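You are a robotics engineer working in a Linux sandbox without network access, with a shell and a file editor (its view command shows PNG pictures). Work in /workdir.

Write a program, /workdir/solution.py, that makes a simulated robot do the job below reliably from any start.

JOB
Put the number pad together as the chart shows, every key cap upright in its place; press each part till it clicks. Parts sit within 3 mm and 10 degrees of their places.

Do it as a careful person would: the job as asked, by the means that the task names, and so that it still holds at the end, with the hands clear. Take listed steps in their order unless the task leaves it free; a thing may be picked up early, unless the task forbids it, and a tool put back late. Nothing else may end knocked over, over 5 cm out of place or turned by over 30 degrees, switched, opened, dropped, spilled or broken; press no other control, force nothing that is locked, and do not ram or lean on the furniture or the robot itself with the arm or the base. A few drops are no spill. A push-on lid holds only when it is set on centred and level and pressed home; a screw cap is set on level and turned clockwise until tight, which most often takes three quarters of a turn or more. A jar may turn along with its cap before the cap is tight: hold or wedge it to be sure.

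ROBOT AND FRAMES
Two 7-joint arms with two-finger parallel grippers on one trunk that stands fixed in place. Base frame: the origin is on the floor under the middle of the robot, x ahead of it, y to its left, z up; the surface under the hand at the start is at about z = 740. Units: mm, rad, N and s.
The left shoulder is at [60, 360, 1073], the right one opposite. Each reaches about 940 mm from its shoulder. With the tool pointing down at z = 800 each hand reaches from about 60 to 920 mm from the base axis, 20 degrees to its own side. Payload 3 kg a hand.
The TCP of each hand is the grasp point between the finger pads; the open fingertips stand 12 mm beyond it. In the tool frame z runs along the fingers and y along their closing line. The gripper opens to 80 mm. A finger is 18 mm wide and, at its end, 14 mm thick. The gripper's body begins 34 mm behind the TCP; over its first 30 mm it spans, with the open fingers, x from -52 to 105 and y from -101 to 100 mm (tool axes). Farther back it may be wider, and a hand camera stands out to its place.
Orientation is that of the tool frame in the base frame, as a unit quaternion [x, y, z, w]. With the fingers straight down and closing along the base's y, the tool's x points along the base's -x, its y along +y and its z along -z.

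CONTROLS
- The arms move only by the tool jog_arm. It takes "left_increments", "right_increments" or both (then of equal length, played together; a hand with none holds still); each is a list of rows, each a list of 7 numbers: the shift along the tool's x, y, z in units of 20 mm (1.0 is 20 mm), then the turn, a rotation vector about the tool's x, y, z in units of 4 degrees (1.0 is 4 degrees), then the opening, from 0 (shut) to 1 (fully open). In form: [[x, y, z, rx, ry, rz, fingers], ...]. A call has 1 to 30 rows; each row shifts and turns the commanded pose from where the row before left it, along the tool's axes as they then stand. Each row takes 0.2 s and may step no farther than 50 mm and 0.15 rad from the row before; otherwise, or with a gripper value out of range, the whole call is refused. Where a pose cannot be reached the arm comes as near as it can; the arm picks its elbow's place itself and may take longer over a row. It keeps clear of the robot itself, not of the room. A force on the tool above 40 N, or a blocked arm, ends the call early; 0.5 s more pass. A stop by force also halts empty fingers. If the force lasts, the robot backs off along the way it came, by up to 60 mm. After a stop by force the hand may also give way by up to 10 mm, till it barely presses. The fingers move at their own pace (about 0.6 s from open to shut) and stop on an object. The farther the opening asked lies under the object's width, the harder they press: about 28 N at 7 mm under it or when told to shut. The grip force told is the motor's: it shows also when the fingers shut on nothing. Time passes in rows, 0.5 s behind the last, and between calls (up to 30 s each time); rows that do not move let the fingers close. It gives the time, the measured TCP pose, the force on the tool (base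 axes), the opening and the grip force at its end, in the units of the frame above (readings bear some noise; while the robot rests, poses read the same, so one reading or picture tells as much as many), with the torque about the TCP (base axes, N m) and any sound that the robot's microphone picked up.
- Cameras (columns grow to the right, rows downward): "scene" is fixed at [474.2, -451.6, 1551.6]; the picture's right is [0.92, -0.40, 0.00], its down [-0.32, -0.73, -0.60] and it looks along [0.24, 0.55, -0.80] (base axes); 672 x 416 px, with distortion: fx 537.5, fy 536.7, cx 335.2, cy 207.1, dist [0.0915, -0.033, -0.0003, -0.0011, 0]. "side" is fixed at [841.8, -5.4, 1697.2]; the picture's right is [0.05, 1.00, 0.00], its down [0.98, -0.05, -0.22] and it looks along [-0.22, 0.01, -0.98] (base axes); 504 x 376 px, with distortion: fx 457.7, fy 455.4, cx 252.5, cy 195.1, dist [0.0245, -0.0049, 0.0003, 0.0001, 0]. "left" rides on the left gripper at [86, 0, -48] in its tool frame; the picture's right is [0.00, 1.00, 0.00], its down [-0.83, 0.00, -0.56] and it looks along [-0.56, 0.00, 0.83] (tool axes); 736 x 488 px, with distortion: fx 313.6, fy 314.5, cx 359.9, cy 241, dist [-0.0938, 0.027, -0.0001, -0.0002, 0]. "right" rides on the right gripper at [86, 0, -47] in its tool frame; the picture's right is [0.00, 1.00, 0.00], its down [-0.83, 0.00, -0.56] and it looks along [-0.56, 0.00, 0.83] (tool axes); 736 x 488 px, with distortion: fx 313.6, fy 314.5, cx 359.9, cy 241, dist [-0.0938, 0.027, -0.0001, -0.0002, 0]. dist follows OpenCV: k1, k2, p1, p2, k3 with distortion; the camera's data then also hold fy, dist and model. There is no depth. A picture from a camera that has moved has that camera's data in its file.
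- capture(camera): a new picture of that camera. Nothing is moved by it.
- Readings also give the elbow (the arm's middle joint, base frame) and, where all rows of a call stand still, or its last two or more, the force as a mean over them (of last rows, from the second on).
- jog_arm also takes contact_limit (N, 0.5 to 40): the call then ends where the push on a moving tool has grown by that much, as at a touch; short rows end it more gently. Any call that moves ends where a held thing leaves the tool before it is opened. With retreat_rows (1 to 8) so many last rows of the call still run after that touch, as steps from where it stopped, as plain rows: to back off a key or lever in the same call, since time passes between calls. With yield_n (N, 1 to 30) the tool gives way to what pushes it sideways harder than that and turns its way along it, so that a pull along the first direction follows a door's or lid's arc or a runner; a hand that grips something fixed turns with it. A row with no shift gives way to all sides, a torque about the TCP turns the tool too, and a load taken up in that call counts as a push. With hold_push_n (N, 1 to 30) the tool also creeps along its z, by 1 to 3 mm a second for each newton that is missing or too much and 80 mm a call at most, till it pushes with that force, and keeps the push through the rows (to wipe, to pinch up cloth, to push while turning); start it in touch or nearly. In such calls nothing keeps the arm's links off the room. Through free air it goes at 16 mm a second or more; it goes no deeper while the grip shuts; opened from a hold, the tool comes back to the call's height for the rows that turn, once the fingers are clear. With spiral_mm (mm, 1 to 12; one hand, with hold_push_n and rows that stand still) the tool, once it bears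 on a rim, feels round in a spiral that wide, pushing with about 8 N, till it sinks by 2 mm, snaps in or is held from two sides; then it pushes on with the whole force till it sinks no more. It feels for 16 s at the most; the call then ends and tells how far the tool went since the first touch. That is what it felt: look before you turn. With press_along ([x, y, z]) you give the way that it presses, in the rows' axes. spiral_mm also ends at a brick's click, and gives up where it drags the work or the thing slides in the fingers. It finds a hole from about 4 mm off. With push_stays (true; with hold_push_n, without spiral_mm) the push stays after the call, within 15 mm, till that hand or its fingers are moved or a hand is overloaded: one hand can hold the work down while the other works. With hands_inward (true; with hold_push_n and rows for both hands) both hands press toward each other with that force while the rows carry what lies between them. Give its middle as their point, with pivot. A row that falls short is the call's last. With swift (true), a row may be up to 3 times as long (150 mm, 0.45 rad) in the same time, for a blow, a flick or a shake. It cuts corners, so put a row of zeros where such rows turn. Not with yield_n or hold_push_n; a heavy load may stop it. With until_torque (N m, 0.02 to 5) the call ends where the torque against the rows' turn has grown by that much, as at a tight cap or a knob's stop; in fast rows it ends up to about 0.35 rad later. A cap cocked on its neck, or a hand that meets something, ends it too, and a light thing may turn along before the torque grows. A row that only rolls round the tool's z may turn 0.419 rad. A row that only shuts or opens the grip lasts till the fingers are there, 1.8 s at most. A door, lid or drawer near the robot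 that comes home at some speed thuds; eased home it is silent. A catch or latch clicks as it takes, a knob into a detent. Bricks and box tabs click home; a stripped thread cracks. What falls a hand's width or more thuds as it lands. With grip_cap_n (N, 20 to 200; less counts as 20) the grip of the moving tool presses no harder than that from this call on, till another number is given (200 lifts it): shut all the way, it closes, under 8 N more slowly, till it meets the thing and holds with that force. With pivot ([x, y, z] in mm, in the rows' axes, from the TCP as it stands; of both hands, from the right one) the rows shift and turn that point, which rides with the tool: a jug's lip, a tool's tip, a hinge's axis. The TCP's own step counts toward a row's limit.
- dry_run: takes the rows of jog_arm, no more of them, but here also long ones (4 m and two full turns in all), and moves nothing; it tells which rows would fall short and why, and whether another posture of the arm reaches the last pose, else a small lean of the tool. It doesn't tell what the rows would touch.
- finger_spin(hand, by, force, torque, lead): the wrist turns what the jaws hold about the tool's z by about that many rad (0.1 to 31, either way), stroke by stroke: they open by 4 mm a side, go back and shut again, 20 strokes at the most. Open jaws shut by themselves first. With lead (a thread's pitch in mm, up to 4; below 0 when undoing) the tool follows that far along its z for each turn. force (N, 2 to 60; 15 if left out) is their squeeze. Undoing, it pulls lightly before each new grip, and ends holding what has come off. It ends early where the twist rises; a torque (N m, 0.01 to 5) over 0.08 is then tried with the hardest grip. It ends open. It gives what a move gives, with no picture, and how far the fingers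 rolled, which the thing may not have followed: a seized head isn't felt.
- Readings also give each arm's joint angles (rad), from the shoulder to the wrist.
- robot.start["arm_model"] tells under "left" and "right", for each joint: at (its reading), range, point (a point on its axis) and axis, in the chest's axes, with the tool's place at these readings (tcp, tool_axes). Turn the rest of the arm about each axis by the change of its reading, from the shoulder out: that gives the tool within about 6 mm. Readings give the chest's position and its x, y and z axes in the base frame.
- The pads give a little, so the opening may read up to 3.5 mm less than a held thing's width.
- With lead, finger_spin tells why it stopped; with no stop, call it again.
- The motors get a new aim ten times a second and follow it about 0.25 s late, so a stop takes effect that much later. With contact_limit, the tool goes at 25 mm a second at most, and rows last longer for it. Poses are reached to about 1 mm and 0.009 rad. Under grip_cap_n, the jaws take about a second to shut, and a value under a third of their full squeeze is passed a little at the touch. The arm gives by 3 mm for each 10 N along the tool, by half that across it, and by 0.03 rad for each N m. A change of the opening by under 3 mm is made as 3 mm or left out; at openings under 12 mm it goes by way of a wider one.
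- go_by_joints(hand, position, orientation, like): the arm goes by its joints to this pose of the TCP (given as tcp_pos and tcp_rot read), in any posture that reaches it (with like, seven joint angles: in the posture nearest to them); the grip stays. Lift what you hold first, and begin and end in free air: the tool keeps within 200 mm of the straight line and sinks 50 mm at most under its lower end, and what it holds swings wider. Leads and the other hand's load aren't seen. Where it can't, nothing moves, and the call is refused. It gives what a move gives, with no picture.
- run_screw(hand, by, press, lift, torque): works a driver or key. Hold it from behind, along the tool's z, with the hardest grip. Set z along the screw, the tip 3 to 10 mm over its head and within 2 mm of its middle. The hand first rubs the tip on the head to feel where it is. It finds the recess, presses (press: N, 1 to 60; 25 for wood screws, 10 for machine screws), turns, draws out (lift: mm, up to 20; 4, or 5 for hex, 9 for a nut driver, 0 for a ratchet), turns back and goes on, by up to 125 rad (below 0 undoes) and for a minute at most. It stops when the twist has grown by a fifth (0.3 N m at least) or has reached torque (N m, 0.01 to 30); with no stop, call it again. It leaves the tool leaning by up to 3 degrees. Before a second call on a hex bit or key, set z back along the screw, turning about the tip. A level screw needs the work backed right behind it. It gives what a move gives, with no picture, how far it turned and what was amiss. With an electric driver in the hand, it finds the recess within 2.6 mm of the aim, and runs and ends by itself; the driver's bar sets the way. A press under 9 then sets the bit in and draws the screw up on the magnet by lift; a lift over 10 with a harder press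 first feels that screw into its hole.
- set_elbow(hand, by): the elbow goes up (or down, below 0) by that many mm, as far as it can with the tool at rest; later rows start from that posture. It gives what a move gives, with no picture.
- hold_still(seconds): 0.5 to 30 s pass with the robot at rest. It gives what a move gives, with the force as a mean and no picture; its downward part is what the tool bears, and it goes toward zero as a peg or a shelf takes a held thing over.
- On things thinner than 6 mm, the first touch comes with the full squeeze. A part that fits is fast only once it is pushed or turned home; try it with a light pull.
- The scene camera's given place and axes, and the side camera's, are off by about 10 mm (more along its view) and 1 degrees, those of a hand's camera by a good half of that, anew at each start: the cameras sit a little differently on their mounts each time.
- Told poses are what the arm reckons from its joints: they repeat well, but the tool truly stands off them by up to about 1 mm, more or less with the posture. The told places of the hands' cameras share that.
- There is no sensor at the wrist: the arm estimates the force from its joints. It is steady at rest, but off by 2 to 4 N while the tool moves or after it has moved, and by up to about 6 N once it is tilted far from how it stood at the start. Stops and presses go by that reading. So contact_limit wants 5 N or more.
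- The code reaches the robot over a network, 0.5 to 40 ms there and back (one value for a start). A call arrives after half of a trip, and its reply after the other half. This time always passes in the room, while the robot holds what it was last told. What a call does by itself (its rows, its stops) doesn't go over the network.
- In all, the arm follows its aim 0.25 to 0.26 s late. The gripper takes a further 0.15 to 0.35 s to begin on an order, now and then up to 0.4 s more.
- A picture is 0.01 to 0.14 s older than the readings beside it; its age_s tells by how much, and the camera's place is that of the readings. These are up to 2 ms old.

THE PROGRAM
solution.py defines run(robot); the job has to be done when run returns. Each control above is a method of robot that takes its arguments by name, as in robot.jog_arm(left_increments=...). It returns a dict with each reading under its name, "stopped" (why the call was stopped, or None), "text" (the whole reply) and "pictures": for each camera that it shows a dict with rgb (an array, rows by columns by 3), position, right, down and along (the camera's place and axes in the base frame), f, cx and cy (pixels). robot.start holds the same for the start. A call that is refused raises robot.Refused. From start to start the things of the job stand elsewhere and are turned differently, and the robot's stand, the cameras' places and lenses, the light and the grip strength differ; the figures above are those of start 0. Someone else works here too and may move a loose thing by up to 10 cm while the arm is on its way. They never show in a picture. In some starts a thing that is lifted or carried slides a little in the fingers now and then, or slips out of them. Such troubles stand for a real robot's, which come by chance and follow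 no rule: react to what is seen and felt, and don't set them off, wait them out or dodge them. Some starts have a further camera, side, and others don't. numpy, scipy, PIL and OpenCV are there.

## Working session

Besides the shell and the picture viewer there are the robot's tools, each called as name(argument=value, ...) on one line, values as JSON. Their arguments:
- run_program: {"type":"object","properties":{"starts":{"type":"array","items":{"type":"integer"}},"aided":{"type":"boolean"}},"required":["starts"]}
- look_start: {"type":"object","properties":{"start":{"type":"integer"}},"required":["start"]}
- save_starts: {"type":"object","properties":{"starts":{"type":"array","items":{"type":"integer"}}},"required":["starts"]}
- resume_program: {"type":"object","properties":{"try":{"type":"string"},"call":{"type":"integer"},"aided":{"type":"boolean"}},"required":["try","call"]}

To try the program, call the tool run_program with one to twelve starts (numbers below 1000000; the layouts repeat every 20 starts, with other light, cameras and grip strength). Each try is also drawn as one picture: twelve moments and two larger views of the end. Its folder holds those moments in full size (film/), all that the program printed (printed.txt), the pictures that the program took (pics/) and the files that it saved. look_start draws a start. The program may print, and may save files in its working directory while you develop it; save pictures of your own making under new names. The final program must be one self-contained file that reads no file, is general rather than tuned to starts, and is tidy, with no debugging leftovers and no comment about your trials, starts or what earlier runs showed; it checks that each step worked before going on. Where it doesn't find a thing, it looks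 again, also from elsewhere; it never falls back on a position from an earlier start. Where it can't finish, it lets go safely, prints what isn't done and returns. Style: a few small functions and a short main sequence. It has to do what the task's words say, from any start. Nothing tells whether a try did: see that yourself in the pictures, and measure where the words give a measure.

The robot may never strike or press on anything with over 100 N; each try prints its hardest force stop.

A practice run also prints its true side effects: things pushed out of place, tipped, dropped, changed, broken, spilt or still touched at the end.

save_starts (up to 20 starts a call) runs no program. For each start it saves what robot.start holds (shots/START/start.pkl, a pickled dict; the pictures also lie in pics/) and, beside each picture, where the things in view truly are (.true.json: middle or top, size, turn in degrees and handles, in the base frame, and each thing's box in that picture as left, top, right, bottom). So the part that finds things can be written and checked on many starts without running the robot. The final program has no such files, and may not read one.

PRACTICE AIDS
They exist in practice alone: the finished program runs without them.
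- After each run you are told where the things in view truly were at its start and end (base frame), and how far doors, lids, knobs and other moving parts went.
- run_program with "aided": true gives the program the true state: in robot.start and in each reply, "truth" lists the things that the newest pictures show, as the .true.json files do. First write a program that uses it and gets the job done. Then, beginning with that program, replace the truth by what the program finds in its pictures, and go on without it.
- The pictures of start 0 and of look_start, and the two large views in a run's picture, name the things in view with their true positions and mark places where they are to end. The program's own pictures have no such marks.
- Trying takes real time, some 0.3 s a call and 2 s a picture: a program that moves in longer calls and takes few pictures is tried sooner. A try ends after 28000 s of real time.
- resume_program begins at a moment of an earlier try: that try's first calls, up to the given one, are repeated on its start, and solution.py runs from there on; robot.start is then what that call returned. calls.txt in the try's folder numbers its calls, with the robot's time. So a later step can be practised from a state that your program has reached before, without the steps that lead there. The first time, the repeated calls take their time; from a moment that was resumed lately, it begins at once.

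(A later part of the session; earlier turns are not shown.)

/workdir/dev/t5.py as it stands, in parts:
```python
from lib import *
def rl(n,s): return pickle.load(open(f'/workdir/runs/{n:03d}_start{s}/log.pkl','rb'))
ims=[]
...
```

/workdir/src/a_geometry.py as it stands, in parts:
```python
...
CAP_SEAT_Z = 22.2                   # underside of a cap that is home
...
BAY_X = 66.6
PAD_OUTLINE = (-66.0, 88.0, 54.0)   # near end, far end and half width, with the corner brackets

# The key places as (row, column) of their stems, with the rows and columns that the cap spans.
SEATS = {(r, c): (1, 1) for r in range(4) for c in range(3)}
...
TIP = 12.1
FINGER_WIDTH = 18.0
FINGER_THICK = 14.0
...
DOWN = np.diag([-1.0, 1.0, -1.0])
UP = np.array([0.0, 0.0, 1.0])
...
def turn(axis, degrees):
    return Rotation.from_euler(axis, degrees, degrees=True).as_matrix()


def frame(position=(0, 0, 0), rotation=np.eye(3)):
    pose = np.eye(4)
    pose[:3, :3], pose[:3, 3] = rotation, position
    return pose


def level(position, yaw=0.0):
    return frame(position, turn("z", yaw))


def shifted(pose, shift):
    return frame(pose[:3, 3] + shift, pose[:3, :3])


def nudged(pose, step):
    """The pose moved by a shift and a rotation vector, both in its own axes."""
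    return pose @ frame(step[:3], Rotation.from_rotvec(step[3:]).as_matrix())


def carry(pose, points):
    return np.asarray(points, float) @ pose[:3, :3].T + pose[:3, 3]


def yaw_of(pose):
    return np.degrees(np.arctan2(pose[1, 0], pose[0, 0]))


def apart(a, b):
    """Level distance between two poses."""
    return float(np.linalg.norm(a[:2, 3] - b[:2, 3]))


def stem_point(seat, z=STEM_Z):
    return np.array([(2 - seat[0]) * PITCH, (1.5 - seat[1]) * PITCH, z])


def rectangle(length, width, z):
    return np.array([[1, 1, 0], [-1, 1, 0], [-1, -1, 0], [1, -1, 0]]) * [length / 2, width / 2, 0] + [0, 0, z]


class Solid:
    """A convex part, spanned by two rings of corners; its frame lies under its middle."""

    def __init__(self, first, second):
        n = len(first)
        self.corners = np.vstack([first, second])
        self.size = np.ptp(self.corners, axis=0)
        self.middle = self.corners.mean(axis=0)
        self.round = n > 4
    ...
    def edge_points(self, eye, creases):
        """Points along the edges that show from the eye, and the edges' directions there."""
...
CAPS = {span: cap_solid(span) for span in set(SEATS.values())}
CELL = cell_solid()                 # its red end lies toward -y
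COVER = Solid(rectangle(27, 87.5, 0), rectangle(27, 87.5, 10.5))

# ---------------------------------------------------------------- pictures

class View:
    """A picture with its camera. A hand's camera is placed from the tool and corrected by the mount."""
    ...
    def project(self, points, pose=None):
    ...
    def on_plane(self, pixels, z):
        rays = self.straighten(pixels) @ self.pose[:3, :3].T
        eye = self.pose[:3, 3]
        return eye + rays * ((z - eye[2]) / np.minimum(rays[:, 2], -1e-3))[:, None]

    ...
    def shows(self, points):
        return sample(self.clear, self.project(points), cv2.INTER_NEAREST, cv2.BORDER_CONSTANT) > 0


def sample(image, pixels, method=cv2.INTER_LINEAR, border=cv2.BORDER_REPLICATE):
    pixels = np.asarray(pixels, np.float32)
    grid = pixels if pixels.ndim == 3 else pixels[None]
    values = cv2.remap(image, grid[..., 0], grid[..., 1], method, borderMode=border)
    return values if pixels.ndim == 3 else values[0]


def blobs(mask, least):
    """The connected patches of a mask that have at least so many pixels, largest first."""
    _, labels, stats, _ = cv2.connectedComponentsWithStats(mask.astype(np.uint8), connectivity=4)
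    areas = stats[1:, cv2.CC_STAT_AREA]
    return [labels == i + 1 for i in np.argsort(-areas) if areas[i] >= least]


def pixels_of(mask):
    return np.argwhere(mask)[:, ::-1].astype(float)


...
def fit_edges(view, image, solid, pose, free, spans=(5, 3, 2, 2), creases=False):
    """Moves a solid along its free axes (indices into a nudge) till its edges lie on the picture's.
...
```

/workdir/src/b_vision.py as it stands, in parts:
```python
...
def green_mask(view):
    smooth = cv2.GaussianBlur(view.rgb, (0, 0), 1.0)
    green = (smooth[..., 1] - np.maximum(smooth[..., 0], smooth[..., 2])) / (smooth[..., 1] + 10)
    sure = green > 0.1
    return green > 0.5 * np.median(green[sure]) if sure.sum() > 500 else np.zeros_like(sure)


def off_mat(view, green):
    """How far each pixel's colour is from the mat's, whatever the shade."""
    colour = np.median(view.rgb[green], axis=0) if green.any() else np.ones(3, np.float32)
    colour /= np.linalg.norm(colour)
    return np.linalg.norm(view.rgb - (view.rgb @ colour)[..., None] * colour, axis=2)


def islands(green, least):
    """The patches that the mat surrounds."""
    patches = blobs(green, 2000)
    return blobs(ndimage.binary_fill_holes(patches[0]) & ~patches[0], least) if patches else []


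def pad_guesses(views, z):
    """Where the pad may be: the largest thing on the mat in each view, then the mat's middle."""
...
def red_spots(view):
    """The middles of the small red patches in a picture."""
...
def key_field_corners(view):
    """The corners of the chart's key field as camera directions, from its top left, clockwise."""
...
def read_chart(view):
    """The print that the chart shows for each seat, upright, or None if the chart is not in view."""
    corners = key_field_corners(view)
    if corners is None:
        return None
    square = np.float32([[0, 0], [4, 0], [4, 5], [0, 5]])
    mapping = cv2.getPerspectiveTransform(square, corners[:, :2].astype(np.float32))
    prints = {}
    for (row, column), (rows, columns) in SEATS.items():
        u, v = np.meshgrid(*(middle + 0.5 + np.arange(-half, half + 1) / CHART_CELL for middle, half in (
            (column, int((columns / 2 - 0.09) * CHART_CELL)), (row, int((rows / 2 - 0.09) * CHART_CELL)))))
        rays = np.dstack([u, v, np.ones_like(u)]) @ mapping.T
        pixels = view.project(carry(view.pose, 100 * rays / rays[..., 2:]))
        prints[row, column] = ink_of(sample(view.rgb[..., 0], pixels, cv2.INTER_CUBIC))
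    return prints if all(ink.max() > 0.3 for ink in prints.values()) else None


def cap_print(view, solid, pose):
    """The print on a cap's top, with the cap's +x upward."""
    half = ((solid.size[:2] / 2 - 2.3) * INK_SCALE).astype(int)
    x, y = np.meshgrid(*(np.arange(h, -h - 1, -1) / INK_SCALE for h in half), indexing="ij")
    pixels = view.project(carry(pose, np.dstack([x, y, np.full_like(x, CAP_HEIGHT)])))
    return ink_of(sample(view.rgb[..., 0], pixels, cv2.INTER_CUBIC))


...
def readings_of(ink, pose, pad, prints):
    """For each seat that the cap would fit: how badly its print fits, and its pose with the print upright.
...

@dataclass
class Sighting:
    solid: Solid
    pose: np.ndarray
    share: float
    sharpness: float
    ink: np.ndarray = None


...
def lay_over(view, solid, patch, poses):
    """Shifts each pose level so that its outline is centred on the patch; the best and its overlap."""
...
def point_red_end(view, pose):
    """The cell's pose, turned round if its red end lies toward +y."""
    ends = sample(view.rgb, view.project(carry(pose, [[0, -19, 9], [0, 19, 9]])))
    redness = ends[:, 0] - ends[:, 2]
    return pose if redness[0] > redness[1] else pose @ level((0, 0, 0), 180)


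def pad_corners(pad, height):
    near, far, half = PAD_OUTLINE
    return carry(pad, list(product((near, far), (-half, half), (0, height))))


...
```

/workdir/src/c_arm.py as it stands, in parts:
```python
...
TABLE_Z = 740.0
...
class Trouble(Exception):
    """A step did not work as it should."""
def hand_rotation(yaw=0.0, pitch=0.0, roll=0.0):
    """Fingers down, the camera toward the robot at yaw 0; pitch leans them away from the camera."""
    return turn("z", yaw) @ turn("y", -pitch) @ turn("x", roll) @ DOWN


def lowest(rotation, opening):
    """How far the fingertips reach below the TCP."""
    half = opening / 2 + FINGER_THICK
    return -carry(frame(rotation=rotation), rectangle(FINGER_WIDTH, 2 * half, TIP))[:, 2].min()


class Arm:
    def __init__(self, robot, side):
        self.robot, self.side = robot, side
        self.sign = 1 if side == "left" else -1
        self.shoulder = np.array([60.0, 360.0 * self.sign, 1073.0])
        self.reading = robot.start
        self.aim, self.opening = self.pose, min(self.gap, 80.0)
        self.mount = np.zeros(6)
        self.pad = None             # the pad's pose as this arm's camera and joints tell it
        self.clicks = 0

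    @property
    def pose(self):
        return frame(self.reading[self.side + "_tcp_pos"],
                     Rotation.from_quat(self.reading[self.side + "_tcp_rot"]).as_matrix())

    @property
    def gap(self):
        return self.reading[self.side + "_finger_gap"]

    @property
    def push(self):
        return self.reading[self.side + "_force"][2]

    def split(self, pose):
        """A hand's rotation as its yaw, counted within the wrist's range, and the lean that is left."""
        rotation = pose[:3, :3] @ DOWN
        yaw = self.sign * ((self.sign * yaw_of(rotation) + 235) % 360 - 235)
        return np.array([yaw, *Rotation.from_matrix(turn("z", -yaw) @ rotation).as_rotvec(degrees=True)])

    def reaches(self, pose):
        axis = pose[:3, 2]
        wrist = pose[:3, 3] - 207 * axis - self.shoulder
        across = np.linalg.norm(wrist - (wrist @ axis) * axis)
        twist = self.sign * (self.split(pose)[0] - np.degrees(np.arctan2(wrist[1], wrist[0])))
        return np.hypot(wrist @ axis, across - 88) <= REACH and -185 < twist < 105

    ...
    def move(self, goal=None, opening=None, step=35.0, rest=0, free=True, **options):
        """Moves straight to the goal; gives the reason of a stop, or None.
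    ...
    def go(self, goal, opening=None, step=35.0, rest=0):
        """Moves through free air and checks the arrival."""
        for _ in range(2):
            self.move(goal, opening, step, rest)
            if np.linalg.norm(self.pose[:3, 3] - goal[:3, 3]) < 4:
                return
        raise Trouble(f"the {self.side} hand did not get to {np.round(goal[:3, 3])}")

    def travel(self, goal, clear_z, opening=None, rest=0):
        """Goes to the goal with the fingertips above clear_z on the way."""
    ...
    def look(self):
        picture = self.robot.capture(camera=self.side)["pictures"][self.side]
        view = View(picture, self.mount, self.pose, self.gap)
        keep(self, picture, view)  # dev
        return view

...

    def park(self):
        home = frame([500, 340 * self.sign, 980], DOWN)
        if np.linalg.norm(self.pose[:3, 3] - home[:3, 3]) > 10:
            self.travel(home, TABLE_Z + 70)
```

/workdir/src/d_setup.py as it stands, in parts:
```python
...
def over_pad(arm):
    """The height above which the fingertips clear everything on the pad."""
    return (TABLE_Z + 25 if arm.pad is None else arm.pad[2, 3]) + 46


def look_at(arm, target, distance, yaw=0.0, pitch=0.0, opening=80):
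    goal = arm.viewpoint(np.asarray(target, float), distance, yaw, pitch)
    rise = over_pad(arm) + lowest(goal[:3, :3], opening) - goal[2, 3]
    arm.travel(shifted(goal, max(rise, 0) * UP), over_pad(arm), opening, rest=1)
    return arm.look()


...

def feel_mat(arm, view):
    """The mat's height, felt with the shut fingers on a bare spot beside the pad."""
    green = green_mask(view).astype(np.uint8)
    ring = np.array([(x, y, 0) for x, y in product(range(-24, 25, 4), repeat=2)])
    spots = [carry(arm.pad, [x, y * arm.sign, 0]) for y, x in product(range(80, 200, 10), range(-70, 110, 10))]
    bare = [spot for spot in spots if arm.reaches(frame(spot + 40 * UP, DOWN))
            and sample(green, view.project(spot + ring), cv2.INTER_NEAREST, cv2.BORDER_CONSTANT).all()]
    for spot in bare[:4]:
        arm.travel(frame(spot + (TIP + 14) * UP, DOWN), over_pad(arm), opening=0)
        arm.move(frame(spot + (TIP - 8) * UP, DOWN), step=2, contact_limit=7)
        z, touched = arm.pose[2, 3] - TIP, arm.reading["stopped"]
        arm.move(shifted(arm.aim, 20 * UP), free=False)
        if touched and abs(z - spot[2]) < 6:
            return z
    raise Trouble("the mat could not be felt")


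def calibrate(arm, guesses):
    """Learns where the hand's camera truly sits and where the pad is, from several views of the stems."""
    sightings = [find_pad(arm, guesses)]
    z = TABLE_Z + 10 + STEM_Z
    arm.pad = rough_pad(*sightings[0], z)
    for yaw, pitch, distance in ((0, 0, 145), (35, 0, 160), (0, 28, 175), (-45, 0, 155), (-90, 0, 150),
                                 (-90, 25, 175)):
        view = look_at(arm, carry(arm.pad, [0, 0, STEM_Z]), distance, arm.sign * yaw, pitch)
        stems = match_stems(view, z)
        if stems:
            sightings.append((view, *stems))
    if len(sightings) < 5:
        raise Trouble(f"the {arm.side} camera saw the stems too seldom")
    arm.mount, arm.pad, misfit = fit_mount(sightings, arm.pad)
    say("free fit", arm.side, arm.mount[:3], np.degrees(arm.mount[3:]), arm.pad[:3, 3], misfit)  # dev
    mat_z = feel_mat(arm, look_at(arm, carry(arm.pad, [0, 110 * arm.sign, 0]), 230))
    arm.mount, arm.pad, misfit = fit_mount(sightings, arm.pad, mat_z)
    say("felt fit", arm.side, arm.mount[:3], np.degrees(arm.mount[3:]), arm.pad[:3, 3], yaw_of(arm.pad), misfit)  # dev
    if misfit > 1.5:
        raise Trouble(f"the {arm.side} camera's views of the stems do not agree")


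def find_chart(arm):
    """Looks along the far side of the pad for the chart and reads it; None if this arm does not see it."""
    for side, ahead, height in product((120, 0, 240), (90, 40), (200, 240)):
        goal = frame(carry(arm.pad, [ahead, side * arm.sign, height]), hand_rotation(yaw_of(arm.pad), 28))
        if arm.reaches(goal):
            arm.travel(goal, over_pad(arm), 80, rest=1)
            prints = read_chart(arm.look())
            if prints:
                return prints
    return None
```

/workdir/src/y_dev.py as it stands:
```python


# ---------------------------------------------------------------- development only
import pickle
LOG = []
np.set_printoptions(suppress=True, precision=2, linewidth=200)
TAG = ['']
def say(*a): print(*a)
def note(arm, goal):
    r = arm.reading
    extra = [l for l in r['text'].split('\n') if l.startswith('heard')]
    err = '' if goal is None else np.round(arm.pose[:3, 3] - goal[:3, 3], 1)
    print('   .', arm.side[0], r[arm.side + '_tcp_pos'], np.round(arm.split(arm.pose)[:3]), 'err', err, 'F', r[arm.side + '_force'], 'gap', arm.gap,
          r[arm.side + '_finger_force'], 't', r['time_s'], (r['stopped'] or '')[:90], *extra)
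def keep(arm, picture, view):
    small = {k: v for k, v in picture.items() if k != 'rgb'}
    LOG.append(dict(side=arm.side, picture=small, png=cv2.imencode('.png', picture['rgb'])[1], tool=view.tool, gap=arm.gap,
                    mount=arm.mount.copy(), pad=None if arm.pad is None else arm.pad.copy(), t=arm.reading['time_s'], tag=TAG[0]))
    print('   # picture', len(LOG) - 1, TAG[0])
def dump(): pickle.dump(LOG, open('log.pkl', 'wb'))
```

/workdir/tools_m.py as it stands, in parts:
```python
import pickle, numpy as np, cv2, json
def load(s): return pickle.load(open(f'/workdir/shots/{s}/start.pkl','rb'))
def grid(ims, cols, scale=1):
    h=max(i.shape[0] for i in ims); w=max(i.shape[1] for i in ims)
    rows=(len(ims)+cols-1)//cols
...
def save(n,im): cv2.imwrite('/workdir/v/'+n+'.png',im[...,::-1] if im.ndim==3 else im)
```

```bash
cd /workdir; python - <<'E'
p='src/a_geometry.py'; s=open(p).read()
s=s.replace('''class Solid:''','''def room(points, boxes):
    """The least distance from the points to boxes given as (pose under the middle, size); below 0 inside."""
    distances = [(np.abs(carry(np.linalg.inv(pose), points) - size * UP / 2) - np.divide(size, 2)).max(axis=1).min()
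                 for pose, size in boxes]
    return min(distances, default=np.inf)


class Solid:''')
s=s.replace('''PAD_OUTLINE = (-66.0, 88.0, 54.0)   # near end, far end and half width, with the corner brackets
''','''PAD_MIDDLE_X = 11.0
PAD_SIZE = (154.0, 108.0, 33.0)     # with its corner brackets and its caps
CHART_PITCH = 37.0
''')
s=s.replace('''# ---------------------------------------------------------------- pictures
''','''@dataclass(eq=False)
class Place:
    """Where a part belongs; the pose is that of the part when home, in the pad's frame."""
    name: str
    solid: Solid
    pose: np.ndarray
    seat: tuple = None


# The caps go on in an order that leaves the fingers room beside all but the last three.
CAP_ORDER = [(0, 3), (0, 0), (0, 2), (0, 1), (1, 2), (1, 0), (2, 0), (4, 0.5), (4, 2), (3, 0), (3, 2), (3.5, 3),
             (2, 1), (1.5, 3), (1, 1), (2, 2), (3, 1)]
PLACES = [Place("the cell", CELL, level((BAY_X, 0, 3))), Place("the cell cover", COVER, level((BAY_X, 0, 9.75)))]
PLACES += [Place(f"the cap in row {int(seat[0]) + 1}, column {int(seat[1]) + 1}", CAPS[SEATS[seat]],
                 level(stem_point(seat, CAP_SEAT_Z)), seat) for seat in CAP_ORDER]


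# ---------------------------------------------------------------- pictures
''')
open(p,'w').write(s)

p='src/b_vision.py'; s=open(p).read()
s=s.replace('''    """The patches that the mat surrounds."""
    patches = blobs(green, 2000)
    return blobs(ndimage.binary_fill_holes(patches[0]) & ~patches[0], least) if patches else []
''','''    """The patches within the mat's outline that are not green."""
    patches = blobs(green, 2000)
    if not patches:
        return []
    hull = cv2.convexHull(pixels_of(patches[0]).astype(np.int32))
    inside = cv2.erode(cv2.fillConvexPoly(np.zeros(green.shape, np.uint8), hull, 1), np.ones((5, 5), np.uint8))
    return blobs((inside > 0) & ~green, least)
''')
s=s.replace('''    """The print that the chart shows for each seat, upright, or None if the chart is not in view."""''','''    """The print that the chart shows for each seat and a box behind the chart's face; None if not in view."""''')
s=s.replace('''    return prints if all(ink.max() > 0.3 for ink in prints.values()) else None
''','''    if any(ink.max() < 0.3 for ink in prints.values()):
        return None
    _, rotation, position = cv2.solvePnP(np.c_[square - (2, 2.5), np.zeros(4)] * CHART_PITCH, corners[:, :2].copy(),
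                                         np.eye(3), None, flags=cv2.SOLVEPNP_IPPE)
    return prints, (view.pose @ frame(position.ravel(), cv2.Rodrigues(rotation)[0]), (1000, 500, 200))
''')
s=s.replace('''@dataclass
class Sighting:
    solid: Solid
    pose: np.ndarray
    share: float
    sharpness: float
    ink: np.ndarray = None
''','''@dataclass(eq=False)
class Sighting:
    solid: Solid
    pose: np.ndarray
    sharpness: float
    readings: dict = None
''')
old=s[s.index('def pad_corners'):]
s=s.replace(old,'''def fit_on_mat(view, solid, pose, spans=(7, 4, 2, 2)):
    image = view.rgb if solid in (CELL, COVER) else off_mat(view, green_mask(view))
    return fit_edges(view, image, solid, pose, (0, 1, 5), spans)


def find_parts(view, pad, prints):
    """The parts that stand upright and in full view on the mat."""
    whole = cv2.erode(view.clear, np.ones((7, 7), np.uint8), borderValue=0)
    found = []
    for patch in islands(green_mask(view), 150):
        if patch.sum() > 40000 or not whole[patch].all():
            continue
        fits = [(*lay_over(view, solid, patch, [level(pad[:3, 3], yaw) for yaw in range(0, 180, 10)]), solid)
                for solid in (CAPS[1, 1], CAPS[2, 1], CELL, COVER)]
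        pose, overlap, solid = max(fits, key=lambda fit: fit[1])
        pose, share = fit_on_mat(view, solid, pose) if overlap > 0.7 else (pose, 0)
        if share > 0.6:
            ray = view.pose[:3, 3] - pose[:3, 3]
            sighting = Sighting(solid, pose, view.focal[0] * ray[2] / (ray @ ray))
            if solid is CELL:
                sighting.pose = point_red_end(view, pose)
            elif solid is not COVER:
                sighting.readings = readings_of(cap_print(view, solid, pose), pose, pad, prints)
            found.append(sighting)
    return found


def track_pad(view, pad, near, seats, boxes):
    """The pad's pose, set right by the bare stems in plain view; those near the given point count most."""
    spots = red_spots(view)
    shifts, weights = [], []
    for seat in seats if len(spots) else []:
        stem = carry(pad, stem_point(seat))
        foot = stem - 2 * UP
        sight = foot + np.linspace(0, 0.6, 60)[:, None] * (view.pose[:3, 3] - foot)
        misses = view.on_plane(spots, stem[2]) - stem
        miss = misses[np.argmin(np.linalg.norm(misses, axis=1))]
        if np.linalg.norm(miss) < 4 and view.shows([stem])[0] and room(sight, boxes) > 0.5:
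            shifts.append(miss)
            weights.append(1 / (1 + (np.linalg.norm(stem[:2] - near[:2]) / 20) ** 2))
            say("   stem", NAMES[seat], miss[:2], round(weights[-1], 2)) if weights[-1] > 0.4 else None  # dev
    return shifted(pad, np.average(shifts, axis=0, weights=weights)) if shifts else None
''')
open(p,'w').write(s)

p='src/d_setup.py'; s=open(p).read()
old=s[s.index('def feel_mat'):s.index('    for spot in bare[:4]:')]
s=s.replace(old,'''def feel_mat(arm, views):
    """The mat's height, felt with the shut fingers on a bare spot beside the pad."""
    greens = [green_mask(view).astype(np.uint8) for view in views]
    patch = np.array([(x, y, 0) for x, y in product(range(-14, 15, 4), range(-18, 19, 4))])
    spots = [carry(arm.pad, [x, y, 0]) for x, y in sorted(product(range(-100, 100, 5), range(-150, 151, 5)),
                                                          key=lambda xy: np.hypot(*xy))]
    bare = [spot for spot in spots if arm.reaches(frame(spot + 40 * UP, DOWN)) and np.any(
        [sample(green, view.project(spot + patch), cv2.INTER_NEAREST, cv2.BORDER_CONSTANT)
         for view, green in zip(views, greens)], axis=0).all()]
''')
s=s.replace("bare[:4]","bare[:40:10]")
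s=s.replace('''    mat_z = feel_mat(arm, look_at(arm, carry(arm.pad, [0, 110 * arm.sign, 0]), 230))
''','''    for view, _, _ in sightings:
        view.pose = nudged(view.told, arm.mount)
    mat_z = feel_mat(arm, [view for view, _, _ in sightings[::3]])
''')
s=s.replace('''            prints = read_chart(arm.look())
            if prints:
                return prints''','''            chart = read_chart(arm.look())
            if chart:
                return chart''')
open(p,'w').write(s)
p='src/y_dev.py'; s=open(p).read()
s+='''NAMES=dict(zip([(0,0),(0,1),(0,2),(0,3),(1,0),(1,1),(1,2),(1.5,3),(2,0),(2,1),(2,2),(3,0),(3,1),(3,2),(3.5,3),(4,0.5),(4,2)],'Num / * - 7 8 9 + 4 5 6 1 2 3 Ent 0 .'.split()))
def nm(place): return NAMES.get(place.seat, place.name[4:])
def brief(pose): return np.round([*pose[:3, 3], yaw_of(pose), np.degrees(np.arccos(min(1, pose[2, 2])))], 2)
OFFSET = {}
'''
open(p,'w').write(s)
E
cat > src/e_bench.py <<'E'


class Bench:
    """What is known of the work: the chart, the loose parts and the places that are filled."""

    def __init__(self, robot):
        self.arms = Arm(robot, "right"), Arm(robot, "left")
        self.prints = self.chart = None
        self.loose, self.filled = [], []

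    def make_way_for(self, arm):
        for other in self.arms:
            if other is not arm:
                other.park()

    def update(self, arm, view):
        """Takes in the parts that a view shows, and forgets those in whose place it shows bare mat."""
        green = green_mask(view).astype(np.uint8)
        self.loose = [part for part in self.loose if not sample(
            green, view.project([carry(part.pose, part.solid.middle)]), cv2.INTER_NEAREST, cv2.BORDER_CONSTANT)[0]]
        for seen in find_parts(view, arm.pad, self.prints):
            known = [part for part in self.loose if apart(part.pose, seen.pose) < 12]
            if not any(part.solid is seen.solid and part.sharpness > 1.3 * seen.sharpness
                       and apart(part.pose, seen.pose) < 4 for part in known):
                self.loose = [part for part in self.loose if part not in known] + [seen]

    def survey(self, arm, yaw=0.0):
        """Looks over the arm's half of the mat."""
        self.make_way_for(arm)
        TAG[0] = "survey"  # dev
        for x in (-55, 0, 60, 120):
            self.update(arm, look_at(arm, carry(arm.pad, [x, 165 * arm.sign, 5]), 140, arm.sign * yaw))

    def assignment(self):
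        """For each open place whose part is known: that part, and its pose turned the way it belongs."""
        places = [place for place in PLACES if place not in self.filled]
        misfits, poses = np.ones((len(places), len(self.loose))), {}
        for (i, place), (j, part) in product(enumerate(places), enumerate(self.loose)):
            if place.seat in (part.readings or ()):
                misfits[i, j], poses[i, j] = part.readings[place.seat]
            elif place.solid is part.solid and not place.seat:
                turned = part.solid is COVER and part.pose[0, 0] < 0
                misfits[i, j], poses[i, j] = 0, part.pose @ level((0, 0, 0), 180 * turned)
        return {places[i]: (self.loose[j], poses[i, j])
                for i, j in zip(*linear_sum_assignment(np.minimum(misfits, 0.25))) if misfits[i, j] < 0.25}

    def all_known(self):
        return len(self.assignment()) + len(self.filled) == len(PLACES)

    def search(self):
        """Looks the mat over, from other sides too, till every part that is still needed is known."""
        for yaw in (0, -50, 40):
            for arm in sorted(self.arms, key=lambda arm: arm.parked):
                if not self.all_known():
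                    self.survey(arm, yaw)

    def seated_caps(self, pad):
        return [(pad @ place.pose, place.solid.size - (1.5, 1.5, 0)) for place in self.filled if place.seat]

    def obstacles(self, pad, but=None):
        return [self.chart, (pad @ level((PAD_MIDDLE_X, 0, 0)), PAD_SIZE),
                *((part.pose, part.solid.size) for part in self.loose if part is not but)]
E
cat > src/f_handling.py <<'E'


# ---------------------------------------------------------------- handling a part

TIP_LIFT = 0.9          # of the fingertips over the mat when they take a part
HOVER_Z = 66.0          # of a held part over the mat when the hand looks at its place
BODY = np.array(list(product(np.linspace(-52, 105, 8), np.linspace(-101, 101, 9), [-34])))


@dataclass
class Grip:
    arm: Arm
    hand: np.ndarray    # the hand's pose in the part's frame
    width: float
    opening: float


def finger_points(width, opening):
    across = np.linspace(width / 2 + 1.5, opening / 2 + FINGER_THICK, 5)
    return np.array(list(product(np.linspace(-9, 9, 5), [*across, *-across], [TIP, TIP - 6])))


def grips_for(arm, solid):
    """All ways to hold a part as deep as the mat allows, with a price on lean and on holding it off centre."""
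    for yaw, pitch, roll in product((0, 90, 180, 270), range(0, 13, 2), range(-10, 11, 2)):
        length, width = solid.size[:2] if yaw % 180 == 0 else solid.size[1::-1]
        if width > 40:
            continue
        rotation = hand_rotation(yaw, pitch, roll)
        opening = width + (6 if solid in CAPS.values() else 9)
        height = TIP_LIFT + lowest(rotation, opening)
        for slide in (0, 1.5, -1.5, 9.5, -9.5)[:3 if length < 30 else 5]:
            middle = turn("z", yaw) @ [slide, 0, solid.middle[2]]
            position = middle + rotation[:, 2] * (height - middle[2]) / rotation[2, 2]
            price = pitch + (0.5 if solid is CELL else 3) * abs(roll) + 0.4 * abs(slide)
            yield price, Grip(arm, frame(position, rotation), width, opening)


def plan_grip(bench, place, part, pose):
    """The best grip that suits both the spot where the part lies and its place on the pad."""
    best, lowest_price = None, np.inf
    for arm in bench.arms:
        home = arm.pad @ place.pose
        around, caps = bench.obstacles(arm.pad, part), bench.seated_caps(arm.pad)
        for price, grip in grips_for(arm, place.solid):
            start, end = pose @ grip.hand, home @ grip.hand
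            price += 20 * (arm.sign * (pose[1, 3] - arm.pad[1, 3]) < 0)
            price += sum(abs(arm.sign * arm.split(hand)[0] + 45) for hand in (start, end)) / 30
            if price > lowest_price or not (arm.reaches(start) and arm.reaches(end)):
                continue
            fingers = finger_points(grip.width, grip.opening)
            if room(carry(start, fingers), around) < 1 or room(carry(start, BODY), around) < 4:
                continue
            spare = room(carry(shifted(end, 2 * UP), fingers), caps)
            price += 100 if spare < 1 else 2 * max(0, 3.3 - spare)
            if price < lowest_price:
                best, lowest_price = grip, price
    if best is None:
        raise Trouble("no grip suits it")
    say("plan", nm(place), best.arm.side, "price", round(lowest_price, 1), "hand", best.hand[:3, 3], best.arm.split(pose @ best.hand), best.arm.split(place.pose @ best.hand))  # dev
    return best


def approach(bench, place):
    """Brings a hand over the place's part and looks at it closely: the grip, the part and its pose."""
    for _ in range(5):
        bench.search()
        if place not in bench.assignment():
            break
        part, pose = bench.assignment()[place]
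        grip = plan_grip(bench, place, part, pose)
        arm = grip.arm
        bench.make_way_for(arm)
        arm.travel(shifted(pose @ grip.hand, (over_pad(arm) - arm.pad[2, 3]) * UP), over_pad(arm), grip.opening, 1)
        TAG[0] = "over " + nm(place)  # dev
        view = arm.look()
        bench.update(arm, view)
        part, seen = bench.assignment().get(place, (None, None))
        if part and apart(seen, pose) < 5 and seen[:3, 0] @ pose[:3, 0] > 0.99:
            seen, share = fit_on_mat(view, place.solid, level((*seen[:2, 3], arm.pad[2, 3]), yaw_of(seen)), (4, 2, 2))
            say("seen", brief(seen), round(share, 2), part.readings[place.seat][0] if place.seat else "")  # dev
            if share > 0.6:
                return grip, part, seen
            bench.loose.remove(part)
    raise Trouble("it was not found")


def fit_held(view, solid, pose):
    return fit_edges(view, view.rgb, solid, pose, (0, 1, 5), (4, 2, 2), creases=True)


def holds(grip):
    return -3.5 < grip.arm.gap - grip.width < 1


def grasp(grip, solid, pose):
    """Takes the part; gives its pose in the hand."""
    arm, goal = grip.arm, pose @ grip.hand
    arm.go(shifted(goal, 17 * UP))
    arm.move(shifted(goal, 4 * UP), step=4, contact_limit=10)
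    if not arm.reading["stopped"]:
        arm.move(goal, step=2, contact_limit=10)
    if arm.pose[2, 3] > goal[2, 3] + 1.5:
        raise Trouble("the fingers met something on the way down")
    arm.move(opening=0, rest=6)
    if not holds(grip):
        raise Trouble("the fingers did not close on it")
    centred = np.linalg.inv(arm.pose) @ pose
    centred[1, 3] = np.linalg.inv(grip.hand)[1, 3]
    expected = level((*(arm.pose @ centred)[:2, 3], pose[2, 3]), yaw_of(arm.pose @ np.linalg.inv(grip.hand)))
    TAG[0] = "grip"  # dev
    seen, share = fit_held(arm.look(), solid, expected)
    say("grip", brief(np.linalg.inv(expected) @ seen), round(share, 2), "gap", arm.gap)  # dev
    if share < 0.5:
        raise Trouble("it does not stand square in the fingers")
    return np.linalg.inv(arm.pose) @ seen


def let_go(arm):
    """Opens the fingers a little and lifts them clear."""
    arm.move(opening=min(arm.gap + 5.5, 80), rest=4)
    arm.move(shifted(arm.aim, max(over_pad(arm) + TIP - arm.aim[2, 3], 0) * UP), step=12, free=False)


def set_in(bench, grip, place, in_hand):
    """Carries the held part over its place and lets it go there, as low as the fingers can get."""
    arm, hand = grip.arm, np.linalg.inv(in_hand)
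    home = arm.pad @ place.pose
    arm.travel(shifted(home, (HOVER_Z - place.pose[2, 3]) * UP) @ hand, over_pad(arm), rest=1)
    TAG[0] = "hover"  # dev
    view = arm.look()
    seen, share = fit_held(view, place.solid, arm.pose @ in_hand)
    say("hover", brief(np.linalg.inv(arm.pose @ in_hand) @ seen), round(share, 2), "gap", arm.gap)  # dev
    if not holds(grip):
        raise Trouble("it slipped out of the fingers")
    bare = [seat for seat in SEATS if seat not in [done.seat for done in bench.filled]]
    pad = track_pad(view, arm.pad, home[:3, 3], bare, [*bench.seated_caps(arm.pad), (seen, place.solid.size + 2)])
    say("pad shift", None if pad is None else (pad - arm.pad)[:2, 3])  # dev
    pad = arm.pad if pad is None else pad
    home = pad @ place.pose
    home = shifted(home, OFFSET.get(nm(place), np.zeros(3)))  # dev
    fingers = carry(shifted(home, 2 * UP) @ hand, finger_points(grip.width, grip.width + 4))
    first_touch = 12 if not place.seat else 10 if room(fingers, bench.seated_caps(pad)) < 0.5 else 2
    for height in (first_touch + 14, first_touch + 7):
        arm.go(shifted(home, height * UP) @ hand, step=10)
    for height in np.linspace(first_touch + 4, first_touch + 1.2, 5):
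        arm.move(shifted(home, height * UP) @ hand, step=2, rest=1)
        if height < first_touch + 3.5 and apart(arm.pose @ in_hand, home) < 0.25:
            break
    arm.move(shifted(arm.aim, (home[2, 3] - 4 - (arm.aim @ in_hand)[2, 3]) * UP), step=1, free=False, contact_limit=5)
    say("down", brief(np.linalg.inv(home) @ arm.pose @ in_hand))  # dev
    let_go(arm)
    return pad


def press(arm, point):
    """Presses down at the point with a corner of the shut fingertips, harder and harder till it clicks."""
    yaw = arm.split(arm.pose)[0]
    rotation = max((hand_rotation(yaw, pitch, roll) for pitch, roll in product((8, -8), repeat=2)),
                   key=lambda rotation: rotation[:2, 2] @ (point - arm.shoulder)[:2])
    corners = rectangle(FINGER_WIDTH, 2 * FINGER_THICK, TIP) @ rotation.T
    goal = frame(point - corners[np.argmin(corners[:, 2])], rotation)
    clicks = arm.clicks
    arm.travel(shifted(goal, 18 * UP), point[2] + 16, opening=0, rest=2)
    arm.go(shifted(goal, 9 * UP), step=6)
    for force in (9, 18, 30):
        arm.move(shifted(goal, -22 * UP), step=1.5, contact_limit=force)
        say("press", force, arm.pose[:3, 3] - goal[:3, 3], arm.clicks - clicks)  # dev
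        if arm.clicks > clicks:
            break
    if arm.clicks == clicks:
        arm.move(rest=2, hold_push_n=20, spiral_mm=2.5, press_along=[float(v) for v in -rotation[2]])
        say("spiral", arm.pose[:3, 3] - goal[:3, 3], arm.clicks - clicks, arm.reading["text"][:400])  # dev
    arm.move(shifted(arm.aim, (over_pad(arm) + TIP + 4 - arm.aim[2, 3]) * UP), step=15, free=False)
    return arm.clicks > clicks


def fit(bench, place):
    """One go at bringing the place's part home."""
    grip, part, pose = approach(bench, place)
    arm = grip.arm
    try:
        in_hand = grasp(grip, place.solid, pose)
    except Trouble:
        let_go(arm)
        raise
    bench.loose.remove(part)
    clicks = arm.clicks
    pad = set_in(bench, grip, place, in_hand)
    home = pad @ place.pose
    arm.go(shifted(home, (HOVER_Z - place.pose[2, 3]) * UP) @ np.linalg.inv(in_hand), rest=1)
    TAG[0] = "landed"  # dev
    view = arm.look()
    seen, share = fit_held(view, place.solid, home)
    say("landed", brief(np.linalg.inv(home) @ seen), round(share, 2), "clicks", arm.clicks - clicks)  # dev
    LOG[-1]["home"] = home  # dev
    if arm.clicks == clicks and not press(arm, carry(home, place.solid.size * UP)):
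        raise Trouble("it did not click")
    bench.filled.append(place)
E
cat > src/z_run.py <<'E'


# ---------------------------------------------------------------- the job

def get_ready(bench, robot):
    """Sets up both cameras, reads the chart and finds the parts."""
    guesses = pad_guesses([View(picture) for picture in robot.start["pictures"].values()], TABLE_Z + 20)
    for arm in bench.arms:
        bench.make_way_for(arm)
        TAG[0] = "cal"  # dev
        calibrate(arm, guesses)
        guesses = [arm.pad[:3, 3], *guesses]
        if bench.prints is None:
            TAG[0] = "chart"  # dev
            bench.prints, bench.chart = find_chart(arm) or (None, None)
        if bench.prints is not None:
            bench.survey(arm)
    if bench.prints is None:
        raise Trouble("the chart was not found")
    say("chart", bench.chart[0][:3, 2:].T)  # dev


def run(robot):
    bench = Bench(robot)
    try:
        get_ready(bench, robot)
        for place in PLACES:
            try:
                fit(bench, place)
                say("OK", nm(place), bench.arms[0].reading["time_s"], bench.arms[1].reading["time_s"])
            except Trouble as trouble:
                say("TROUBLE", nm(place), trouble)
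                bench.filled.append(place)
        for arm in bench.arms:
            arm.park()
    finally:
        dump()
E
python - <<'E'
p='/workdir/src/c_arm.py'; s=open(p).read()
old=s[s.index('    def park'):]
s=s.replace(old,'''    def park(self):
        if not self.parked:
            self.travel(self.rest, TABLE_Z + 70)
''')
s=s.replace('''        self.reading = robot.start
''','''        self.rest = frame([500, 340 * self.sign, 980], DOWN)
        self.reading = robot.start
''')
s=s.replace('''    def split(self, pose):''','''    @property
    def parked(self):
        return np.linalg.norm(self.pose[:3, 3] - self.rest[:3, 3]) < 10

    def split(self, pose):''')
open(p,'w').write(s)
E
cat > build.sh <<'E'
#!/bin/bash
cd /workdir; cat src/[a-z]_*.py > solution.py; python -c "import ast;ast.parse(open('solution.py').read())"
E
chmod +x build.sh; ./build.sh
cat > dev/lib.py <<'E'
import sys, glob, pickle, time
sys.path.insert(0,'/workdir')
from tools_m import load, grid, save
for _f in sorted(glob.glob('/workdir/src/[a-y]_*.py')): exec(compile(open(_f).read(),_f,'exec'))
def show(view,items=(),k=1,gamma=0.8,tint=True):
    im=(255*(view.rgb/255)**gamma).astype(np.uint8)
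    if tint: im[view.clear==0]=im[view.clear==0]//2+np.uint8([0,0,100])
    im=cv2.resize(im,None,fx=k,fy=k,interpolation=cv2.INTER_CUBIC)
    for solid,pose in items:
        pts,_=solid.edge_points(carry(np.linalg.inv(pose),view.pose[:3,3]),True)
        for u in view.project(carry(pose,pts)):
            x,y=np.round((u+.5)*k-.5).astype(int)
            if 0<=x<im.shape[1] and 0<=y<im.shape[0]: cv2.circle(im,(int(x),int(y)),k//3,(255,0,255),-1)
    return im
def crop(view,point,items=(),k=3,r=60,**kw):
    im=show(view,items,k,**kw); u,v=((view.project(point)+.5)*k).astype(int); R=r*k
    im=np.pad(im,((R,R),(R,R),(0,0))); u=np.clip(u,0,im.shape[1]-2*R); v=np.clip(v,0,im.shape[0]-2*R)
    return im[v:v+2*R,u:u+2*R].copy()
def label(im,t): return cv2.putText(np.ascontiguousarray(im),str(t),(4,16),0,0.55,(255,255,0),2)
def rl(n,s): return pickle.load(open(f'/workdir/runs/{n:03d}_start{s}/log.pkl','rb'))
def view_of(e,mount=None):
    p=dict(e['picture']); p['rgb']=cv2.imdecode(e['png'],1); return View(p,e['mount'] if mount is None else mount,e['tool'],e['gap'])
def up(im,k): return cv2.resize(im,None,fx=k,fy=k,interpolation=cv2.INTER_CUBIC)
TRUE={'9':(673,110),'Num':(672,168),'*':(674,222),'7':(728,113),'5':(730,169),'4':(729,227),'0':(790,111),'+':(789,165),'-':(787,226),'Ent':(673,-101),'.':(672,-157),'1':(673,-216),'8':(733,-100),'3':(731,-157),'6':(729,-216),'/':(789,-157),'2':(790,-215)}
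def true_name(p):
    n=min(TRUE,key=lambda k:np.hypot(*(np.array(TRUE[k])-p[:2,3]))); return n if np.hypot(*(np.array(TRUE[n])-p[:2,3]))<9 else '?'
E
cat > dev/t8.py <<'E'
from lib import *
class R: start=load(1)
b=Bench(R); L=rl(14,1)
for a in b.arms: a.pad=level((729.6,4.6,750))
b.prints,b.chart=read_chart(view_of(L[8])); print(b.chart[0])
for i in (9,10,11,12,20): b.update(b.arms[0],view_of(L[i]))
b.loose.append(Sighting(CELL,level((849,135,750)),1)) if not any(p.solid is CELL for p in b.loose) else None
A=b.assignment(); print(len(b.loose),len(A))
for pl in PLACES:
    A=b.assignment()
    if pl in A:
        part,pose=A[pl]; t=time.time()
        try: plan_grip(b,pl,part,pose)
        except Trouble as e: print(nm(pl),e)
        print('      ',true_name(pose),brief(pose),round(time.time()-t,2)); b.loose.remove(part)
    else: print('missing',nm(pl))
    b.filled.append(pl)
print(pad_guesses([View(p) for p in R.start['pictures'].values()],760))
E
cd dev; python t8.py
```

```text
[[   0.04   -0.48    0.88  985.84]
 [  -1.     -0.03    0.03 -123.83]
 [   0.01   -0.88   -0.48  851.87]
 [   0.      0.      0.      1.  ]]
19 19
plan cell left price 8.1 hand [-1.81  0.   17.24] [-94.15  10.    -0.    -0.  ] [-90.  10.  -0.  -0.]
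       ? [846.83 133.47 750.    -4.15   0.  ] 0.24
plan cell cover right price 29.1 hand [-1.74 -0.43 17.64] [94.3  -8.   -2.   -0.14] [90.   -8.   -2.   -0.14]
       ? [ 849.62 -134.47  750.      4.3     0.  ] 0.2
plan - left price 7.1 hand [-0.6  0.  13.6] [ 4.12 -0.   -4.   -0.  ] [ 0.  0. -4.  0.]
       - [788.51 225.31 750.     4.12   0.  ] 0.28
plan Num left price 2.9 hand [ 0.  0. 13.] [-2.39  0.    0.    0.  ] [0. 0. 0. 0.]
       Num [672.23 168.34 750.    -2.39   0.  ] 0.23
plan * left price 5.1 hand [ 0.    1.79 13.31] [-68.52  -0.    -2.    -0.  ] [-90.  -0.  -2.  -0.]
       * [674.77 222.08 750.    21.48   0.  ] 0.49
plan / right price 9.8 hand [-0.  -0.6 13.6] [112.3  -0.   -4.    0. ] [90.  0. -4.  0.]
       / [ 788.93 -157.06  750.     22.3     0.  ] 0.37
plan 9 left price 3.2 hand [-1.5  0.  13. ] [-11.24   0.     0.     0.  ] [0. 0. 0. 0.]
       9 [673.23 110.   750.   -11.24   0.  ] 0.24
plan 7 left price 3.6 hand [-1.5  0.  13. ] [ 0.  0.  0. -0.] [0. 0. 0. 0.]
       7 [728.47 112.35 750.     0.     0.  ] 0.26
plan 4 left price 3.9 hand [-1.5  0.  13. ] [ 7.5  0.   0.  -0. ] [0. 0. 0. 0.]
       4 [730.33 226.67 750.     7.5    0.  ] 0.28
plan 0 left price 2.3 hand [ 0.  0. 13.] [-19.87   0.     0.    -0.  ] [0. 0. 0. 0.]
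       0 [790.34 110.19 750.   -19.87   0.  ] 0.35
plan . right price 3.1 hand [-0.  -1.5 13. ] [74.92  0.    0.    0.  ] [90.  0.  0.  0.]
       . [ 671.93 -156.26  750.    -15.08    0.  ] 0.38
plan 1 right price 5.2 hand [ 1.5  0.  13. ] [15.54  0.    0.   -0.  ] [-0.  0.  0.  0.]
       1 [ 673.35 -216.34  750.     15.54    0.  ] 0.23
plan 3 right price 3.0 hand [ 1.5  0.  13. ] [16.6  0.   0.  -0. ] [-0.  0.  0.  0.]
       3 [ 730.9  -157.55  750.     16.6     0.  ] 0.23
plan Ent right price 3.8 hand [-0.  -1.5 13. ] [96.19  0.    0.   -0.  ] [90.  0.  0.  0.]
       Ent [ 673.48 -100.67  750.      6.19    0.  ] 0.52
plan 5 left price 6.7 hand [ 0.  0. 13.] [-112.07    0.      0.      0.  ] [-90.   0.   0.  -0.]
       5 [730.92 168.47 750.   -22.07   0.  ] 0.48
plan + left price 10.5 hand [-9.5  0.  13. ] [20.63  0.    0.   -0.  ] [0. 0. 0. 0.]
       + [789.34 164.24 750.    20.63   0.  ] 0.39
plan 8 right price 103.2 hand [ 0.  0. 13.] [95.76  0.    0.   -0.  ] [-0.  0.  0.  0.]
       8 [ 733.   -100.38  750.     95.76    0.  ] 0.57
plan 6 right price 102.7 hand [ 0.  0. 13.] [80.55  0.    0.    0.  ] [-0.  0.  0.  0.]
       6 [ 729.18 -216.09  750.     80.55    0.  ] 0.55
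plan 2 right price 102.4 hand [ 0.  0. 13.] [72.58  0.    0.    0.  ] [90.  0.  0.  0.]
       2 [ 791.53 -214.44  750.    -17.42    0.  ] 0.63
[array([760.01,   1.04, 760.  ]), array([742.11,  12.16, 760.  ]), array([734.77,   5.98, 760.  ]), array([741.97,  -2.48, 760.  ]), array([769.92, 101.02, 760.  ]), array([719.42, -42.86, 760.  ]), array([719.06,  80.58, 760.  ]), array([758.95,  48.8 , 760.  ])]
```

```bash
cd /workdir; cat > dev/t9.py <<'E'
from lib import *
rays=[]
for s in range(1,7):
    L=rl(14,s)
    for e in L:
        if e['tag']=='chart':
            v=view_of(e); c=key_field_corners(v)
            if c is None: print(s,'none'); save('b',show(v)); continue
            d=c@v.pose[:3,:3].T; d/=np.linalg.norm(d,axis=1)[:,None]; rays.append((v.pose[:3,3],d))
            print(s,v.pose[:3,3],read_chart(v)[1][0][:3,2:].T.ravel())
P=[]
for k in range(4):
    A=sum(np.eye(3)-np.outer(d[k],d[k]) for o,d in rays); b=sum((np.eye(3)-np.outer(d[k],d[k]))@o for o,d in rays)
    P.append(np.linalg.solve(A,b))
P=np.array(P); print(P, np.linalg.norm(P-np.roll(P,1,0),axis=1))
L=rl(14,1); v=view_of(L[12]); im=show(v,k=2)
for x in (890,900,910,920):
    pts=v.project([[x,y,740] for y in range(-260,-40,4)])
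    for u in pts: cv2.circle(im,tuple(((u+.5)*2).astype(int)),1,(255,0,0),-1)
save('a',im)
E
cd dev; python t9.py
```

```text
1 [ 720.11 -120.    949.39] [   0.88    0.03   -0.48  985.84 -123.83  851.87]
2 [ 722.4  -118.03  950.4 ] [   0.87   -0.08   -0.49  975.59 -116.48  851.69]
3 none
3 [ 719.41 -112.17  991.95] [   0.86    0.02   -0.5   973.3  -151.71  852.34]
4 [ 721.5  -113.82  953.86] [   0.88   -0.04   -0.48  990.04 -104.66  851.39]
5 [ 726.94 -113.22  952.57] [   0.87   -0.09   -0.49  980.79 -112.85  853.21]
6 [ 718.49 -115.38  950.15] [   0.88   -0.08   -0.47  975.1  -118.33  851.2 ]
[[ 892.83  -78.43  943.73]
 [ 879.89 -157.95  944.81]
 [ 783.54 -138.96  903.07]
 [ 805.96  -88.87  884.04]] [105.92  80.57 106.7   58.08]
```

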